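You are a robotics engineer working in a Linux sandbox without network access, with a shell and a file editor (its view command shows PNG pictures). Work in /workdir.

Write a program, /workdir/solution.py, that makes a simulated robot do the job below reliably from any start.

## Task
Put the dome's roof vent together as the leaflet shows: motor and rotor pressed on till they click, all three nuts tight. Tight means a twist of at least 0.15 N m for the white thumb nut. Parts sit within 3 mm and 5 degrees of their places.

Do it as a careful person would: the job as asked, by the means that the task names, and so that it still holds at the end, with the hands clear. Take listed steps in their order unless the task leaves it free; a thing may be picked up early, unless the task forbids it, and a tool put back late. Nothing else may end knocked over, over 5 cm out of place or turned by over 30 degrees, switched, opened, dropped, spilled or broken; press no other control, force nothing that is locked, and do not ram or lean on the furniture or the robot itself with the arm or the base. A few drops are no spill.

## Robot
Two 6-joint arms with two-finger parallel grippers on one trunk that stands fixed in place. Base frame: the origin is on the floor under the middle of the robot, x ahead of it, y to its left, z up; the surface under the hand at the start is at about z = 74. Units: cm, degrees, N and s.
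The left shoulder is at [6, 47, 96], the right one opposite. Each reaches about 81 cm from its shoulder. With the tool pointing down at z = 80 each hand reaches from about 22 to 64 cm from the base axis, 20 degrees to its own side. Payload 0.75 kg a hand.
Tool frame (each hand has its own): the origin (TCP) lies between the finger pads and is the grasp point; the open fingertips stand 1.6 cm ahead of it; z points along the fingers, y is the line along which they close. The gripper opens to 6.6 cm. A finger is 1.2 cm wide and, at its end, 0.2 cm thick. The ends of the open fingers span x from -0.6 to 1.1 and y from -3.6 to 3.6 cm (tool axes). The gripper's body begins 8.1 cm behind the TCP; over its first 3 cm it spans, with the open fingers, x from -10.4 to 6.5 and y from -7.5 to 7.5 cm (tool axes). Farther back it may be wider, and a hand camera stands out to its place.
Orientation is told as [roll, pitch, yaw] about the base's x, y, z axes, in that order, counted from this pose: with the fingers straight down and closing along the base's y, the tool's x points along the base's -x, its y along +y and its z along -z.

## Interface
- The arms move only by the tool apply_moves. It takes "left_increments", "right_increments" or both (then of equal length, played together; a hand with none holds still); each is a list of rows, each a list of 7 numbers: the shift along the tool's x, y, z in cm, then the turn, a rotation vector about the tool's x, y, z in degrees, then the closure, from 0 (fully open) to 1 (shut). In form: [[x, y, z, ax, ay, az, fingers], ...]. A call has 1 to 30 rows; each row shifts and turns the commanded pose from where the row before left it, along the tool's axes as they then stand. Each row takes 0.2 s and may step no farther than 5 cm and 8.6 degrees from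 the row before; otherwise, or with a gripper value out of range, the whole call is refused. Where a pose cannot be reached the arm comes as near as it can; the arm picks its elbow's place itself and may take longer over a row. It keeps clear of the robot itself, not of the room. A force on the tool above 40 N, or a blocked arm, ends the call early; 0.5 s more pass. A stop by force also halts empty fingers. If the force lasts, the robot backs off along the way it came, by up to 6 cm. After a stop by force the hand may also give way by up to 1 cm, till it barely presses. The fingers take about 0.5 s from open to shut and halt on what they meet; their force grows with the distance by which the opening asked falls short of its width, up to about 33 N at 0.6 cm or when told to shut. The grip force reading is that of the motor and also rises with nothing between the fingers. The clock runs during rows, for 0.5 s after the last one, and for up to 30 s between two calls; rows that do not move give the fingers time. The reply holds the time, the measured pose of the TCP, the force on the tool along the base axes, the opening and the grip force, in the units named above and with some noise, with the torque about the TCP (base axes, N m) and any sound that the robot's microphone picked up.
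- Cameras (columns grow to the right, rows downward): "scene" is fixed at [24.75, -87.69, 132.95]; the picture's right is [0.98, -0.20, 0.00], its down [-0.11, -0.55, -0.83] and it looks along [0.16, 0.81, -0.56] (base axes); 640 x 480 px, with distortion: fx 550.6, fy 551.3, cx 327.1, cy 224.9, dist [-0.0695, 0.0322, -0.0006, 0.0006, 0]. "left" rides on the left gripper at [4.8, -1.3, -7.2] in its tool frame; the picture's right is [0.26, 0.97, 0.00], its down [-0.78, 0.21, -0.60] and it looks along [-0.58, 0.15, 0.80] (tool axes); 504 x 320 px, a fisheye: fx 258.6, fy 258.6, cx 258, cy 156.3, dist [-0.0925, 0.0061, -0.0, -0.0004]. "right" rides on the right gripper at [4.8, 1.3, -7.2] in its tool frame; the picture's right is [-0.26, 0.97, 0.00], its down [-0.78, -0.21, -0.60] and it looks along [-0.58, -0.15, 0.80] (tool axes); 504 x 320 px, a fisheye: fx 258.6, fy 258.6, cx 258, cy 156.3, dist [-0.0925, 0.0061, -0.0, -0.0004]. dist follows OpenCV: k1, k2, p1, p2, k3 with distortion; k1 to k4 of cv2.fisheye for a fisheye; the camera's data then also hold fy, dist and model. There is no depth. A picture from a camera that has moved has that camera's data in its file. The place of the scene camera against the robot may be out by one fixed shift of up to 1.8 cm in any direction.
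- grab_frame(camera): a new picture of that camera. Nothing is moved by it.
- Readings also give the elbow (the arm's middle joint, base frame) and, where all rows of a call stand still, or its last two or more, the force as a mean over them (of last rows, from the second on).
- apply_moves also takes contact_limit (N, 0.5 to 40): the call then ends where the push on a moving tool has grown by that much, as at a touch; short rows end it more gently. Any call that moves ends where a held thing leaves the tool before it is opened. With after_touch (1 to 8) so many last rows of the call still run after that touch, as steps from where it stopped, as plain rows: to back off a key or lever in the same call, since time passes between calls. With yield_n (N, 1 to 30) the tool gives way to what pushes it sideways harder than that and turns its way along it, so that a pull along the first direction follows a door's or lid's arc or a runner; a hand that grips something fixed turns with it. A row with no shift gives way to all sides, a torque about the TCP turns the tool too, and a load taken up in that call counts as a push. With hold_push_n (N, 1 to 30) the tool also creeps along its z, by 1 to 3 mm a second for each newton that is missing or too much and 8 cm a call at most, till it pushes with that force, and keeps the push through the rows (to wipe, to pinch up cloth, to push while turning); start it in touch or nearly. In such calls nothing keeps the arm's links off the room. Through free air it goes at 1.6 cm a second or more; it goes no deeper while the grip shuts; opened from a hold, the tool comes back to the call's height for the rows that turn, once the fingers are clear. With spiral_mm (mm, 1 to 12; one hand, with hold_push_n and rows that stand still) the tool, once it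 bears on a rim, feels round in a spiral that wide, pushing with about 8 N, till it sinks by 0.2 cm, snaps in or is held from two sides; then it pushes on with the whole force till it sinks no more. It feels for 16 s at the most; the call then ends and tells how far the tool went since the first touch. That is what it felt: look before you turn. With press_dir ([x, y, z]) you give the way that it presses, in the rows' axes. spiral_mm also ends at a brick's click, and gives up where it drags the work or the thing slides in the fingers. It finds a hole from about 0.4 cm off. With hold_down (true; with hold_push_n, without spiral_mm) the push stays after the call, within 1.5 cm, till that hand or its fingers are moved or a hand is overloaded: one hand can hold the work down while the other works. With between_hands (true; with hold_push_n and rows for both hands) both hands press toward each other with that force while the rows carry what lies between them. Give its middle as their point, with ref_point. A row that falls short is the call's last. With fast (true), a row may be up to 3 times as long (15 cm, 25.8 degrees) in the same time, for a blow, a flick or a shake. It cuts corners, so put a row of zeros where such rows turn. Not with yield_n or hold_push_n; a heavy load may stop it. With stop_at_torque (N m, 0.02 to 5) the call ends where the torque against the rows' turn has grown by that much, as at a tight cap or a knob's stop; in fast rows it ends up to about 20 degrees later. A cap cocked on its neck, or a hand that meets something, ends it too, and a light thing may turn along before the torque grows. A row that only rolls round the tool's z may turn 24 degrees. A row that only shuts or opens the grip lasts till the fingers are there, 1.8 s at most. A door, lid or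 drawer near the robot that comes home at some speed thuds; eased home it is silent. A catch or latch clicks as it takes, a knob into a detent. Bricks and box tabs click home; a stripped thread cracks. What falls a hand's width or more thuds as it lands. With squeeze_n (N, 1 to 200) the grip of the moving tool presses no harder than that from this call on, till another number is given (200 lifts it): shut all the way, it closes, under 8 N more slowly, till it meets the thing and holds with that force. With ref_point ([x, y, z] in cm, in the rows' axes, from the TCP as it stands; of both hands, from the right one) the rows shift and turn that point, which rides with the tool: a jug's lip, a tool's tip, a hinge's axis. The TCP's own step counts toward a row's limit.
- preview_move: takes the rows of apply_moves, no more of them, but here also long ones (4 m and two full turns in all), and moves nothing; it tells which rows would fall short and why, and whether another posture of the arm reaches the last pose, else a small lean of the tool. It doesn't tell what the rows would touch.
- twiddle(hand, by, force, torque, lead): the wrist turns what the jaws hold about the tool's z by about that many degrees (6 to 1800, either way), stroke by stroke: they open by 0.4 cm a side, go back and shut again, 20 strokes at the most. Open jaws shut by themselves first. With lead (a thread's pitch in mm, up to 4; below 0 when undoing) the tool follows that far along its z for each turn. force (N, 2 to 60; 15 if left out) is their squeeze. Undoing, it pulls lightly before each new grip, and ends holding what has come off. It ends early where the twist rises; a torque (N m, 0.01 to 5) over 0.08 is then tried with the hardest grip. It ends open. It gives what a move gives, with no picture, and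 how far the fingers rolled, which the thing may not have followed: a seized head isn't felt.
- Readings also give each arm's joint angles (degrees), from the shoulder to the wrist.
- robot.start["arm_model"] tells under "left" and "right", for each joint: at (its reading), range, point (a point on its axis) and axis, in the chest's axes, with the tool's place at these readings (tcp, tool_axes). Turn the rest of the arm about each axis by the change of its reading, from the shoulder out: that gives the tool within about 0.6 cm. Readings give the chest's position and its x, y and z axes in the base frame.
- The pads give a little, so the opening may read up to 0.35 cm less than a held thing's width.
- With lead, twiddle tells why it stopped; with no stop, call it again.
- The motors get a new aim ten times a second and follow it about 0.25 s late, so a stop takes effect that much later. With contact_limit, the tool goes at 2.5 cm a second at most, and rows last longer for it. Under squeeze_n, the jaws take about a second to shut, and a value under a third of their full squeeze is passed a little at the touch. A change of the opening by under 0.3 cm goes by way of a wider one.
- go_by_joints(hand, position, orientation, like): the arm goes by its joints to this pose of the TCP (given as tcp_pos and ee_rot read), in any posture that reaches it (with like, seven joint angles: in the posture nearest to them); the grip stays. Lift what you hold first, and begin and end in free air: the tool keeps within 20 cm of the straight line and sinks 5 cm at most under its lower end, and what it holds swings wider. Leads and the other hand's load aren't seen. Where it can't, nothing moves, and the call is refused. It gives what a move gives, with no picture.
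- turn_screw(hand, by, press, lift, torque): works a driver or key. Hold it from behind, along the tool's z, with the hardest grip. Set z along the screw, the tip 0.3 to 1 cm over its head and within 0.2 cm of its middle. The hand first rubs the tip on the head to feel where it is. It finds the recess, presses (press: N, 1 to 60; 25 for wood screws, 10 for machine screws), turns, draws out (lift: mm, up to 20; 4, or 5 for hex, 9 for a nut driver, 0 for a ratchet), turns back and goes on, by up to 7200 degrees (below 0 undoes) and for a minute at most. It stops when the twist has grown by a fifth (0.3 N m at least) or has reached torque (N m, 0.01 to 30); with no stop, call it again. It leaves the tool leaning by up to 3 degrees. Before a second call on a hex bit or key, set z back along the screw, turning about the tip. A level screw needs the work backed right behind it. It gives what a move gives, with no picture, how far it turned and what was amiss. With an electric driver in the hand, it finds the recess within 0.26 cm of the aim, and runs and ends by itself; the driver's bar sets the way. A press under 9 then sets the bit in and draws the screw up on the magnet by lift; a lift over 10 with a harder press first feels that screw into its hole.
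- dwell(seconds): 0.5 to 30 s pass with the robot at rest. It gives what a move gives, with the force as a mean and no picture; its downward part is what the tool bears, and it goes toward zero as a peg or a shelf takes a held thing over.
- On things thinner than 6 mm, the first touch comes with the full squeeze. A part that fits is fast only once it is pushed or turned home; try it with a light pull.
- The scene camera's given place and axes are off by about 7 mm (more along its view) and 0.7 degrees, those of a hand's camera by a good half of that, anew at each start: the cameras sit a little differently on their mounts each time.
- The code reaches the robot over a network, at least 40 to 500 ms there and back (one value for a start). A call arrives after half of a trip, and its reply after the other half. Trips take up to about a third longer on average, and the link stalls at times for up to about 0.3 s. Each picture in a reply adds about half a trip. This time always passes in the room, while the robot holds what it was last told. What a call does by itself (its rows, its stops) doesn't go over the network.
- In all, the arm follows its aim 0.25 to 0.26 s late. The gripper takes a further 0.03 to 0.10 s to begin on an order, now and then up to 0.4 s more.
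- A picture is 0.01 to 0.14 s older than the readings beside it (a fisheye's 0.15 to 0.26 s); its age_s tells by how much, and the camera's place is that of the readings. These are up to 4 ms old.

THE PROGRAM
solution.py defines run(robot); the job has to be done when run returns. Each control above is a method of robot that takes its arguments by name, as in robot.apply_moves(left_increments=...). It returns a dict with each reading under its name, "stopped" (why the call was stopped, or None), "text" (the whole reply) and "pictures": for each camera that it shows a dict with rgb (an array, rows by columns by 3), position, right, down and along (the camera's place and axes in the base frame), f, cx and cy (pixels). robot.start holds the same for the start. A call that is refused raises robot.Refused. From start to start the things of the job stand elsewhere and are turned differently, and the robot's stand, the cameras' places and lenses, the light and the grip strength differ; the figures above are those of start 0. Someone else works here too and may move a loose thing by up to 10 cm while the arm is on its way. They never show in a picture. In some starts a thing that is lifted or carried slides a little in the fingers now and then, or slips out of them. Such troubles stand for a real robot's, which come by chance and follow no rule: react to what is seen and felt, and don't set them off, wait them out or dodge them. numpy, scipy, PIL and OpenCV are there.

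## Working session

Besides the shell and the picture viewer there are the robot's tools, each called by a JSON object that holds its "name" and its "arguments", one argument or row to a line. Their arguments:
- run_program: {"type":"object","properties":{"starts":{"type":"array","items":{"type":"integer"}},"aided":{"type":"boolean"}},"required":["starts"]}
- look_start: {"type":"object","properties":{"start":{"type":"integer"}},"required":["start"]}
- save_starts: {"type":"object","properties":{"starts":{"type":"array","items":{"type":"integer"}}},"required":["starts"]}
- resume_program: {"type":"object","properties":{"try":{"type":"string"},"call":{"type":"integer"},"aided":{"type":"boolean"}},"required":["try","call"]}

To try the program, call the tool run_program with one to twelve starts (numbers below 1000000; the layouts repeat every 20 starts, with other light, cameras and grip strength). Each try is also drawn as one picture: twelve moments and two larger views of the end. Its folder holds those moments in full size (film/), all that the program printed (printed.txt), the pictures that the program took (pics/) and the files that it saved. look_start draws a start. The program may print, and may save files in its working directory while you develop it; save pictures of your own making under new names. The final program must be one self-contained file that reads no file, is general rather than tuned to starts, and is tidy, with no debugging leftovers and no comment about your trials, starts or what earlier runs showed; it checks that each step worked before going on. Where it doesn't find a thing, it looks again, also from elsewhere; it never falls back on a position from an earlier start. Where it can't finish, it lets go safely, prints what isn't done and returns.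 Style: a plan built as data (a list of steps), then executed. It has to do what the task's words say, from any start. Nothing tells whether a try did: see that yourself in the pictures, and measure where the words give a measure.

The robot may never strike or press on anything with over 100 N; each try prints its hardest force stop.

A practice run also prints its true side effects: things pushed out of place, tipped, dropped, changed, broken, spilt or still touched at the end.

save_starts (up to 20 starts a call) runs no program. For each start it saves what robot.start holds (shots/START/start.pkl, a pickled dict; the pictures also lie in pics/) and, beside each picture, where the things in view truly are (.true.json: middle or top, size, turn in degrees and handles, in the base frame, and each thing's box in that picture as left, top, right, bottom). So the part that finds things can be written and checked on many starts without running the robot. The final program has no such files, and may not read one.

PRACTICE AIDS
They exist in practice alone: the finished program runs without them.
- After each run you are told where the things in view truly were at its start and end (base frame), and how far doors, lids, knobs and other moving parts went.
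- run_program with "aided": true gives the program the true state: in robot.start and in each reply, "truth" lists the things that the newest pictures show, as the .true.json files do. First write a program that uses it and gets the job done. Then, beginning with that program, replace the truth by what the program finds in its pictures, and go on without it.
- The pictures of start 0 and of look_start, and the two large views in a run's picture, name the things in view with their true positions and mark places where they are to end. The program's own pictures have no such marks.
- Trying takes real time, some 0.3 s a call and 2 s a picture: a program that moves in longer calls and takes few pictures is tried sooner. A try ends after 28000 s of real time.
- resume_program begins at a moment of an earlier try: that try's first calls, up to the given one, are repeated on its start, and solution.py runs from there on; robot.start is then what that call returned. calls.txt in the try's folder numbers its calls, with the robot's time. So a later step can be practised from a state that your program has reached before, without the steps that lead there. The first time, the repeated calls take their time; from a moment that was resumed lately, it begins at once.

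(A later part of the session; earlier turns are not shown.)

{"name": "run_program", "arguments": {
  "starts": [230,231,232,233,234,235,236,237,238,239],
  "aided": true
}}

```text
start 230: the program ran to its end; ended at 278 s after 132 calls; force stops 0; side effects: none; picture: runs/050_start230/film.png
truly, at the start (base frame, cm): vent housing middle [47.7, -12.8, 77.8], turned -88.0 degrees; insect screen middle [52.6, -35.5, 75.4], turned -77.0 degrees; solar hood middle [50.7, 5.8, 75.0], turned -90.0 degrees; fan motor middle [30.0, -20.4, 75.7], turned -117.0 degrees; fan rotor middle [35.2, -30.3, 75.0], turned -114.0 degrees; white thumb nut middle [29.6, 6.0, 74.8], turned -89.0 degrees; white thumb nut middle [34.3, 0.5, 74.8], turned -82.0 degrees; white thumb nut middle [31.7, -6.9, 74.8], turned -71.0 degrees; vent leaflet middle [72.0, -31.2, 87.3], turned -90.0 degrees; green mosaic pane middle [54.7, -52.9, 79.4], turned 0.0 degrees; brass post middle [35.7, -59.2, 79.8], turned -90.0 degrees; brass post middle [40.7, -59.2, 79.8], turned -90.0 degrees; yellow mosaic pane middle [54.7, -56.5, 79.4], turned 0.0 degrees
truly, at the end (base frame, cm): vent housing middle [48.9, -11.8, 77.8], turned -85.0 degrees; insect screen middle [52.6, -35.5, 75.4], turned -77.0 degrees; solar hood middle [50.7, 5.8, 75.0], turned -90.0 degrees; fan motor middle [47.0, -14.4, 76.9], turned -128.0 degrees; fan rotor middle [35.2, -30.3, 75.0], turned -114.0 degrees; white thumb nut middle [29.6, 6.0, 74.8], turned -89.0 degrees; white thumb nut middle [34.3, 0.5, 74.8], turned -82.0 degrees; white thumb nut middle [31.7, -6.9, 74.8], turned -71.0 degrees; vent leaflet middle [72.0, -31.2, 87.3], turned -90.0 degrees; green mosaic pane middle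 [54.7, -52.9, 79.4], turned 0.0 degrees; dome door middle [33.8, 69.4, 100.2], turned to 0.0 degrees (shut 0.0, open 95.0); yellow mosaic pane middle [54.7, -56.5, 79.4], turned 0.0 degrees
truly, parts that move: dome door turns from 0 (shut) to 95 (open) degrees: 0 at the start, 0 to 0 on the way, 0 at the end
press the motor into its cup till it clicks: the right hand came down on something
RuntimeError: end
 real 556 cpu 137

start 231: the program ran to its end; ended at 551 s after 275 calls; force stops 0; side effects: none; picture: runs/050_start231/film.png
truly, at the start (base frame, cm): vent housing middle [49.2, -13.1, 77.8], turned -90.0 degrees; insect screen middle [50.4, -36.2, 75.4], turned -82.0 degrees; solar hood middle [50.7, 5.8, 75.0], turned -90.0 degrees; fan motor middle [29.4, -21.7, 75.7], turned -56.0 degrees; fan rotor middle [34.0, -30.4, 75.0], turned -87.0 degrees; white thumb nut middle [32.7, 9.7, 74.8], turned -98.0 degrees; white thumb nut middle [28.4, 0.5, 74.8], turned -92.0 degrees; white thumb nut middle [38.4, -2.9, 74.8], turned -113.0 degrees; green mosaic pane middle [54.7, -52.9, 79.4], turned 0.0 degrees; brass post middle [40.7, -59.2, 79.8], turned -90.0 degrees; brass post middle [35.7, -59.2, 79.8], turned -90.0 degrees; vent leaflet middle [72.0, -31.2, 87.3], turned -90.0 degrees; yellow mosaic pane middle [54.7, -56.5, 79.4], turned 0.0 degrees; brass post middle [40.7, -64.2, 79.8], turned -90.0 degrees; brass post middle [35.7, -64.2, 79.8], turned -90.0 degrees; purple mosaic pane middle [54.7, -60.1, 79.4], turned 0.0 degrees
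truly, at the end (base frame, cm): vent housing middle [48.8, -12.7, 77.8], turned -92.0 degrees; insect screen middle [48.8, -12.7, 78.8], turned -140.0 degrees; solar hood middle [50.7, 5.8, 75.0], turned -90.0 degrees; fan motor middle [48.8, -12.7, 76.5], turned -74.0 degrees; fan rotor middle [48.8, -12.6, 78.3], turned -96.0 degrees; white thumb nut middle [32.7, 9.7, 74.8], turned -98.0 degrees; white thumb nut middle [28.4, 0.5, 74.8], turned -92.0 degrees; white thumb nut middle [38.4, -2.9, 74.8], turned -113.0 degrees; vent leaflet middle [72.0, -31.2, 87.3], turned -90.0 degrees; green mosaic pane middle [54.7, -52.9, 79.4], turned 0.0 degrees; dome door middle [33.8, 69.4, 100.2], turned to 0.0 degrees (shut 0.0, open 95.0); yellow mosaic pane middle [54.7, -56.5, 79.4], turned 0.0 degrees
truly, parts that move: dome door turns from 0 (shut) to 95 (open) degrees: 0 at the start, 0 to 0 on the way, 0 at the end
set the screen on its ledge: the screen was lost from sight as the hand came down
The vent is put together.
 real 797 cpu 135

start 232: the program ran to its end; ended at 282 s after 139 calls; force stops 0; side effects: none; picture: runs/050_start232/film.png
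truly, at the start (base frame, cm): vent housing middle [48.2, -14.1, 77.8], turned -90.0 degrees; insect screen middle [50.5, -33.8, 75.4], turned -67.0 degrees; solar hood middle [50.7, 5.8, 75.0], turned -90.0 degrees; fan motor middle [32.6, -20.0, 75.7], turned -110.0 degrees; fan rotor middle [35.9, -35.1, 75.0], turned -113.0 degrees; white thumb nut middle [33.8, 8.9, 74.8], turned -106.0 degrees; white thumb nut middle [33.8, 0.9, 74.8], turned -124.0 degrees; white thumb nut middle [29.4, -5.9, 74.8], turned -128.0 degrees; vent leaflet middle [72.0, -31.2, 87.3], turned -90.0 degrees; green mosaic pane middle [54.7, -52.9, 79.4], turned 0.0 degrees; brass post middle [35.7, -59.2, 79.8], turned -90.0 degrees; brass post middle [40.7, -59.2, 79.8], turned -90.0 degrees; yellow mosaic pane middle [54.7, -56.5, 79.4], turned 0.0 degrees
truly, at the end (base frame, cm): vent housing middle [48.2, -14.0, 77.8], turned -90.0 degrees; insect screen middle [50.5, -33.8, 75.4], turned -67.0 degrees; solar hood middle [50.7, 5.8, 75.0], turned -90.0 degrees; fan motor middle [48.2, -14.0, 76.5], turned -59.0 degrees; fan rotor middle [35.9, -35.1, 75.0], turned -113.0 degrees; white thumb nut middle [33.8, 8.9, 74.8], turned -106.0 degrees; white thumb nut middle [33.8, 0.9, 74.8], turned -124.0 degrees; white thumb nut middle [29.4, -5.9, 74.8], turned -128.0 degrees; vent leaflet middle [72.0, -31.2, 87.3], turned -90.0 degrees; green mosaic pane middle [54.7, -52.9, 79.4], turned 0.0 degrees; dome door middle [33.8, 69.4, 100.2], turned to 0.0 degrees (shut 0.0, open 95.0); yellow mosaic pane middle [54.7, -56.5, 79.4], turned 0.0 degrees
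truly, parts that move: dome door turns from 0 (shut) to 95 (open) degrees: 0 at the start, 0 to 0 on the way, 0 at the end
press the motor into its cup till it clicks: the motor left the fingers
The vent is put together.
 real 536 cpu 113

start 233: the program ran to its end; ended at 356 s after 196 calls; force stops 0; side effects: none; picture: runs/050_start233/film.png
truly, at the start (base frame, cm): vent housing middle [48.3, -13.6, 77.8], turned -81.0 degrees; insect screen middle [51.2, -33.7, 75.4], turned -85.0 degrees; solar hood middle [50.7, 5.8, 75.0], turned -90.0 degrees; fan motor middle [30.3, -18.9, 75.7], turned -52.0 degrees; fan rotor middle [35.1, -30.9, 75.0], turned -106.0 degrees; white thumb nut middle [29.9, 8.5, 74.8], turned -111.0 degrees; white thumb nut middle [30.4, 0.4, 74.8], turned -81.0 degrees; white thumb nut middle [30.8, -8.9, 74.8], turned -106.0 degrees; green mosaic pane middle [54.7, -52.9, 79.4], turned 0.0 degrees; vent leaflet middle [72.0, -31.2, 87.3], turned -90.0 degrees; yellow mosaic pane middle [54.7, -56.5, 79.4], turned 0.0 degrees; brass post middle [40.7, -59.2, 79.8], turned -90.0 degrees; brass post middle [35.7, -59.2, 79.8], turned -90.0 degrees; purple mosaic pane middle [54.7, -60.1, 79.4], turned 0.0 degrees; brass post middle [40.7, -64.2, 79.8], turned -90.0 degrees; purple mosaic pane middle [54.7, -63.7, 79.4], turned 0.0 degrees
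truly, at the end (base frame, cm): vent housing middle [48.2, -13.7, 77.8], turned -81.0 degrees; insect screen middle [51.2, -33.7, 75.4], turned -85.0 degrees; solar hood middle [50.7, 5.8, 75.0], turned -90.0 degrees; fan motor middle [48.2, -13.7, 76.5], turned -57.0 degrees; fan rotor middle [35.1, -30.9, 75.0], turned -106.0 degrees; white thumb nut middle [29.9, 8.5, 74.8], turned -111.0 degrees; white thumb nut middle [30.4, 0.4, 74.8], turned -81.0 degrees; white thumb nut middle [30.8, -8.9, 74.8], turned -106.0 degrees; vent leaflet middle [72.0, -31.2, 87.3], turned -90.0 degrees; green mosaic pane middle [54.7, -52.9, 79.4], turned 0.0 degrees; dome door middle [33.8, 69.4, 100.2], turned to 0.0 degrees (shut 0.0, open 95.0); yellow mosaic pane middle [54.7, -56.5, 79.4], turned 0.0 degrees
truly, parts that move: dome door turns from 0 (shut) to 95 (open) degrees: 0 at the start, 0 to 0 on the way, 0 at the end
press the motor into its cup till it clicks: the motor left the fingers
The vent is put together.
 real 646 cpu 141

start 234: the program ran to its end; ended at 350 s after 213 calls; force stops 0; side effects: none; picture: runs/050_start234/film.png
truly, at the start (base frame, cm): vent housing middle [48.2, -14.2, 77.8], turned -90.0 degrees; insect screen middle [53.2, -34.1, 75.4], turned -89.0 degrees; solar hood middle [50.7, 5.8, 75.0], turned -90.0 degrees; fan motor middle [29.5, -11.5, 75.7], turned -65.0 degrees; fan rotor middle [35.7, -31.8, 75.0], turned -97.0 degrees; white thumb nut middle [30.9, 10.2, 74.8], turned -59.0 degrees; white thumb nut middle [30.3, 3.6, 74.8], turned -110.0 degrees; white thumb nut middle [35.6, -2.0, 74.8], turned -77.0 degrees; brass post middle [35.7, -59.2, 79.8], turned -90.0 degrees; brass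 post middle [40.7, -59.2, 79.8], turned -90.0 degrees
truly, at the end (base frame, cm): vent housing middle [48.2, -14.3, 77.8], turned -91.0 degrees; insect screen middle [48.2, -14.4, 78.8], turned -76.0 degrees; solar hood middle [48.3, -14.2, 81.2], turned -91.0 degrees; white thumb nut middle [30.3, 3.6, 74.8], turned -110.0 degrees; white thumb nut middle [35.6, -2.0, 74.8], turned -77.0 degrees; vent leaflet middle [72.0, -31.2, 87.3], turned -90.0 degrees; green mosaic pane middle [54.7, -52.9, 79.4], turned 0.0 degrees; yellow mosaic pane middle [54.7, -56.5, 79.4], turned 0.0 degrees
truly, parts that move: dome door turns from 0 (shut) to 95 (open) degrees: 0 at the start, 0 to 0 on the way, 0 at the end
set the hood on the studs: the hood left the fingers
The vent is put together.
 real 635 cpu 126

start 235: the program ran to its end; ended at 279 s after 130 calls; force stops 0; side effects: wv motor is still touched; wv housing is still touched; picture: runs/050_start235/film.png
truly, at the start (base frame, cm): vent housing middle [48.2, -14.2, 77.8], turned -90.0 degrees; insect screen middle [52.4, -35.4, 75.4], turned -89.0 degrees; solar hood middle [50.7, 5.8, 75.0], turned -90.0 degrees; fan motor middle [28.9, -17.8, 75.7], turned -101.0 degrees; fan rotor middle [36.1, -29.7, 75.0], turned -118.0 degrees; white thumb nut middle [31.7, 8.9, 74.8], turned -71.0 degrees; white thumb nut middle [29.6, -2.4, 74.8], turned -94.0 degrees; white thumb nut middle [37.2, -2.0, 74.8], turned -69.0 degrees; brass post middle [35.7, -59.2, 79.8], turned -90.0 degrees; brass post middle [40.7, -59.2, 79.8], turned -90.0 degrees
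truly, at the end (base frame, cm): vent housing middle [38.8, -19.7, 81.6], turned -84.0 degrees; insect screen middle [52.4, -35.4, 75.4], turned -89.0 degrees; solar hood middle [50.7, 5.8, 75.0], turned -90.0 degrees; fan motor middle [39.9, -18.9, 78.6], turned -48.0 degrees; fan rotor middle [36.1, -29.7, 75.0], turned -118.0 degrees; white thumb nut middle [31.7, 8.9, 74.8], turned -71.0 degrees; white thumb nut middle [29.6, -2.4, 74.8], turned -94.0 degrees; white thumb nut middle [37.2, -2.0, 74.8], turned -69.0 degrees; vent leaflet middle [72.0, -31.2, 87.3], turned -90.0 degrees; green mosaic pane middle [54.7, -52.9, 79.4], turned 0.0 degrees; yellow mosaic pane middle [54.7, -56.5, 79.4], turned 0.0 degrees; brass post middle [40.7, -59.2, 79.8], turned -90.0 degrees; brass post middle [35.7, -59.2, 79.8], turned -90.0 degrees; dome door middle [33.8, 69.4, 100.2], turned to 0.0 degrees (shut 0.0, open 95.0); purple mosaic pane middle [54.7, -60.1, 79.4], turned 0.0 degrees
truly, parts that move: dome door turns from 0 (shut) to 95 (open) degrees: 0 at the start, 0 to 0 on the way, 0 at the end
press the motor into its cup till it clicks: the right hand came down on something
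Not done: press the motor into its cup till it clicks; press the rotor onto the shaft till it clicks; set the screen on its ledge;
 real 515 cpu 107

start 236: the program ran to its end; ended at 134 s after 93 calls; force stops 0; side effects: none; picture: runs/050_start236/film.png
truly, at the start (base frame, cm): vent housing middle [48.2, -14.2, 77.8], turned -90.0 degrees; insect screen middle [51.1, -34.4, 75.4], turned -67.0 degrees; solar hood middle [50.7, 5.8, 75.0], turned -90.0 degrees; fan motor middle [28.9, -18.7, 75.7], turned -60.0 degrees; fan rotor middle [34.3, -30.5, 75.0], turned -97.0 degrees; white thumb nut middle [29.4, -2.6, 74.8], turned -85.0 degrees; white thumb nut middle [31.6, 2.5, 74.8], turned -85.0 degrees; white thumb nut middle [36.3, -2.8, 74.8], turned -103.0 degrees; vent leaflet middle [72.0, -31.2, 87.3], turned -90.0 degrees; green mosaic pane middle [54.7, -52.9, 79.4], turned 0.0 degrees; yellow mosaic pane middle [54.7, -56.5, 79.4], turned 0.0 degrees; brass post middle [40.7, -59.2, 79.8], turned -90.0 degrees; brass post middle [35.7, -59.2, 79.8], turned -90.0 degrees; purple mosaic pane middle [54.7, -60.1, 79.4], turned 0.0 degrees; brass post middle [40.7, -64.2, 79.8], turned -90.0 degrees; brass post middle [35.7, -64.2, 79.8], turned -90.0 degrees
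truly, at the end (base frame, cm): vent housing middle [48.2, -14.2, 77.8], turned -90.0 degrees; insect screen middle [51.1, -34.4, 75.4], turned -67.0 degrees; solar hood middle [50.7, 5.8, 75.0], turned -90.0 degrees; fan motor middle [48.2, -14.2, 76.5], turned -113.0 degrees; fan rotor middle [34.3, -30.5, 75.0], turned -97.0 degrees; white thumb nut middle [29.4, -2.6, 74.8], turned -85.0 degrees; white thumb nut middle [31.6, 2.5, 74.8], turned -85.0 degrees; white thumb nut middle [36.3, -2.8, 74.8], turned -103.0 degrees; vent leaflet middle [72.0, -31.2, 87.3], turned -90.0 degrees; green mosaic pane middle [54.7, -52.9, 79.4], turned 0.0 degrees; dome door middle [33.8, 69.4, 100.2], turned to 0.0 degrees (shut 0.0, open 95.0); yellow mosaic pane middle [54.7, -56.5, 79.4], turned 0.0 degrees
truly, parts that move: dome door turns from 0 (shut) to 95 (open) degrees: 0 at the start, 0 to 0 on the way, 0 at the end
press the motor into its cup till it clicks: the motor left the fingers
The vent is put together.
 real 217 cpu 37

start 237: the program ran to its end; ended at 434 s after 222 calls; force stops 0; side effects: none; picture: runs/050_start237/film.png
truly, at the start (base frame, cm): vent housing middle [48.2, -14.2, 77.8], turned -90.0 degrees; insect screen middle [52.7, -34.8, 75.4], turned -86.0 degrees; solar hood middle [51.7, 5.3, 75.0], turned -93.0 degrees; fan motor middle [31.9, -22.0, 75.7], turned -71.0 degrees; fan rotor middle [36.7, -31.1, 75.0], turned -90.0 degrees; white thumb nut middle [32.1, 10.5, 74.8], turned -69.0 degrees; white thumb nut middle [28.3, -1.5, 74.8], turned -64.0 degrees; white thumb nut middle [33.9, -4.9, 74.8], turned -96.0 degrees; green mosaic pane middle [54.7, -52.9, 79.4], turned 0.0 degrees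; vent leaflet middle [72.0, -31.2, 87.3], turned -90.0 degrees; brass post middle [40.7, -59.2, 79.8], turned -90.0 degrees; brass post middle [35.7, -59.2, 79.8], turned -90.0 degrees; yellow mosaic pane middle [54.7, -56.5, 79.4], turned 0.0 degrees; purple mosaic pane middle [54.7, -60.1, 79.4], turned 0.0 degrees; brass post middle [40.7, -64.2, 79.8], turned -90.0 degrees; brass post middle [35.7, -64.2, 79.8], turned -90.0 degrees
truly, at the end (base frame, cm): vent housing middle [48.2, -14.2, 77.8], turned -90.0 degrees; insect screen middle [52.7, -34.8, 75.4], turned -86.0 degrees; solar hood middle [51.7, 5.3, 75.0], turned -93.0 degrees; fan motor middle [48.2, -14.2, 76.5], turned -160.0 degrees; fan rotor middle [36.7, -31.1, 75.0], turned -90.0 degrees; white thumb nut middle [32.1, 10.5, 74.8], turned -69.0 degrees; white thumb nut middle [28.3, -1.5, 74.8], turned -64.0 degrees; white thumb nut middle [33.9, -4.9, 74.8], turned -96.0 degrees; vent leaflet middle [72.0, -31.2, 87.3], turned -90.0 degrees; green mosaic pane middle [54.7, -52.9, 79.4], turned 0.0 degrees; dome door middle [33.8, 69.4, 100.2], turned to 0.0 degrees (shut 0.0, open 95.0); yellow mosaic pane middle [54.7, -56.5, 79.4], turned 0.0 degrees
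truly, parts that move: dome door turns from 0 (shut) to 95 (open) degrees: 0 at the start, 0 to 0 on the way, 0 at the end
press the motor into its cup till it clicks: the motor left the fingers
The vent is put together.
 real 704 cpu 183

start 238: the program ran to its end; ended at 264 s after 167 calls; force stops 0; side effects: none; picture: runs/050_start238/film.png
truly, at the start (base frame, cm): vent housing middle [47.2, -14.0, 77.8], turned -69.0 degrees; insect screen middle [51.7, -37.2, 75.4], turned -76.0 degrees; solar hood middle [50.7, 5.8, 75.0], turned -90.0 degrees; fan motor middle [29.6, -17.3, 75.7], turned -70.0 degrees; fan rotor middle [35.3, -30.0, 75.0], turned -103.0 degrees; white thumb nut middle [37.3, 13.1, 74.8], turned -90.0 degrees; white thumb nut middle [29.8, 0.9, 74.8], turned -91.0 degrees; white thumb nut middle [33.9, -2.7, 74.8], turned -60.0 degrees; green mosaic pane middle [54.7, -52.9, 79.4], turned 0.0 degrees; vent leaflet middle [72.0, -31.2, 87.3], turned -90.0 degrees; brass post middle [40.7, -59.2, 79.8], turned -90.0 degrees; brass post middle [35.7, -59.2, 79.8], turned -90.0 degrees; yellow mosaic pane middle [54.7, -56.5, 79.4], turned 0.0 degrees; purple mosaic pane middle [54.7, -60.1, 79.4], turned 0.0 degrees; brass post middle [40.7, -64.2, 79.8], turned -90.0 degrees; brass post middle [35.7, -64.2, 79.8], turned -90.0 degrees
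truly, at the end (base frame, cm): vent housing middle [47.3, -14.0, 77.8], turned -69.0 degrees; insect screen middle [47.3, -13.9, 78.8], turned -124.0 degrees; solar hood middle [50.7, 5.8, 75.0], turned -90.0 degrees; fan motor middle [47.3, -14.0, 76.5], turned -68.0 degrees; fan rotor middle [47.3, -13.9, 78.3], turned -78.0 degrees; white thumb nut middle [37.3, 13.1, 74.8], turned -90.0 degrees; white thumb nut middle [29.8, 0.9, 74.8], turned -91.0 degrees; white thumb nut middle [33.9, -2.7, 74.8], turned -60.0 degrees; vent leaflet middle [72.0, -31.2, 87.3], turned -90.0 degrees; green mosaic pane middle [54.7, -52.9, 79.4], turned 0.0 degrees; dome door middle [33.8, 69.4, 100.2], turned to 0.0 degrees (shut 0.0, open 95.0); yellow mosaic pane middle [54.7, -56.5, 79.4], turned 0.0 degrees; brass post middle [40.7, -59.2, 79.8], turned -90.0 degrees
truly, parts that move: dome door turns from 0 (shut) to 95 (open) degrees: 0 at the start, 0 to 0 on the way, 0 at the end
set the screen on its ledge: the screen left the fingers
The vent is put together.
 real 390 cpu 41

start 239: the program ran to its end; ended at 256 s after 173 calls; force stops 0; side effects: none; picture: runs/050_start239/film.png
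truly, at the start (base frame, cm): vent housing middle [48.2, -14.2, 77.8], turned -90.0 degrees; insect screen middle [51.9, -34.4, 75.4], turned -73.0 degrees; solar hood middle [50.5, 5.4, 75.0], turned -89.0 degrees; fan motor middle [31.4, -22.5, 75.7], turned -57.0 degrees; fan rotor middle [34.1, -33.0, 75.0], turned -104.0 degrees; white thumb nut middle [34.8, 8.5, 74.8], turned -92.0 degrees; white thumb nut middle [34.7, 0.2, 74.8], turned -91.0 degrees; white thumb nut middle [28.3, -9.7, 74.8], turned -57.0 degrees; vent leaflet middle [72.0, -31.2, 87.3], turned -90.0 degrees; green mosaic pane middle [54.7, -52.9, 79.4], turned 0.0 degrees; brass post middle [40.7, -59.2, 79.8], turned -90.0 degrees; brass post middle [35.7, -59.2, 79.8], turned -90.0 degrees; yellow mosaic pane middle [54.7, -56.5, 79.4], turned 0.0 degrees; purple mosaic pane middle [54.7, -60.1, 79.4], turned 0.0 degrees; brass post middle [40.7, -64.2, 79.8], turned -90.0 degrees; brass post middle [35.7, -64.2, 79.8], turned -90.0 degrees
truly, at the end (base frame, cm): vent housing middle [48.2, -14.2, 77.8], turned -90.0 degrees; insect screen middle [51.9, -34.4, 75.4], turned -73.0 degrees; solar hood middle [50.5, 5.4, 75.0], turned -89.0 degrees; fan motor middle [48.2, -14.2, 76.5], turned -73.0 degrees; fan rotor middle [46.0, -15.7, 79.5], turned -118.0 degrees; white thumb nut middle [34.8, 8.5, 74.8], turned -92.0 degrees; white thumb nut middle [34.7, 0.2, 74.8], turned -91.0 degrees; white thumb nut middle [28.3, -9.7, 74.8], turned -57.0 degrees; vent leaflet middle [72.0, -31.2, 87.3], turned -90.0 degrees; green mosaic pane middle [54.7, -52.9, 79.4], turned 0.0 degrees; yellow mosaic pane middle [54.7, -56.5, 79.4], turned 0.0 degrees; dome door middle [33.8, 69.4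, 100.2], turned to 0.0 degrees (shut 0.0, open 95.0); brass post middle [40.7, -59.2, 79.8], turned -90.0 degrees; brass post middle [35.7, -59.2, 79.8], turned -90.0 degrees
truly, parts that move: dome door turns from 0 (shut) to 95 (open) degrees: 0 at the start, 0 to 0 on the way, 0 at the end
press the rotor onto the shaft till it clicks: the housing was not found
Not done: press the rotor onto the shaft till it clicks; set the screen on its ledge; set the hood on the studs; start the first n
 real 405 cpu 48
```

```bash
cd /workdir && ls runs | tail -15 && cat dev/opt.py && echo ---- && cat dev/opt_drop.py && echo ---- && cat dev/c.sh && wc src/*.py
```

```text
045_start222
045_start223
047_start214
048_start214
049_start214
050_start230
050_start231
050_start232
050_start233
050_start234
050_start235
050_start236
050_start237
050_start238
050_start239
ATTEMPTS = 1; LAST = 0; FRESH = 214
def survey(self):
    h = self.right; spy = SPY[0]
    def tell(tag): h.look(); print(tag, h.tool[:3, 3], h.force, h.clicks, [(t['centre'], t['foot_top_z'], t['yaw'], t['tilt']) for t in spy.true('motor') + spy.true('housing')])
    h.opening = 0; h.calibrated = True
    tell('a'); h.bear(8); tell('b'); h.bear(0)
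    h.grip(4.2); tell('open'); h.move(shifted(h.tool, 0.7 * UP), step=.3); h.grip(0); tell('regrip')
    for f in (7, 8, 12): h.bear(f); tell('bear')
    h.bear(0); tell('zero')
    if h.clicks <= 0:
        for _ in range(3): h.roll(20, 5); h.bear(8); tell('roll'); h.bear(0)
    h.grip(4.4); tell('end')
PLAN[0] = (PLAN[0][0], survey, ())
----
ATTEMPTS = 5; LAST = 4; LATE = 0.72
def DROPS(rng):
    global LAST
    LAST = [1, 1, 1, 2, 2, 3, 3, 4][rng.integers(8)]
    return {['motor', 'rotor', 'screen', 'hood'][LAST - 1]: 2}
_seek = Job.seek; SEEKS = [0]
def views(self, hands, _v=Job.views):
    SEEKS[0] += len(hands) == 2
    if SEEKS[0] > 2: raise RuntimeError('end')
    return _v(self, hands)
Job.views = views
----
#!/bin/bash
# c.sh run from to [width] [exclude]
sed -n "/$2/,/$3/p" /workdir/runs/$1/out.txt | grep -Ev "${5:-notice|^CHECK|let_go}" | sed -E 's/( r?[0-9]\.[0-9]{2}(\/[0-9]+)?){14,}/ MANY/; s/, / /g; s/  */ /g; s/\[ /[/g; s/ lag .*//; s/; the commanded.*//' | cut -c1-${4:-170}
  108   387  3198 src/a_geometry.py
   56   337  2936 src/b_picture.py
  206  1355 10937 src/c_fit.py
  299  2171 16300 src/d_parts.py
  300  1789 15451 src/e_hand.py
  800  4702 39651 src/f_job.py
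 1769 10741 88473 total
```

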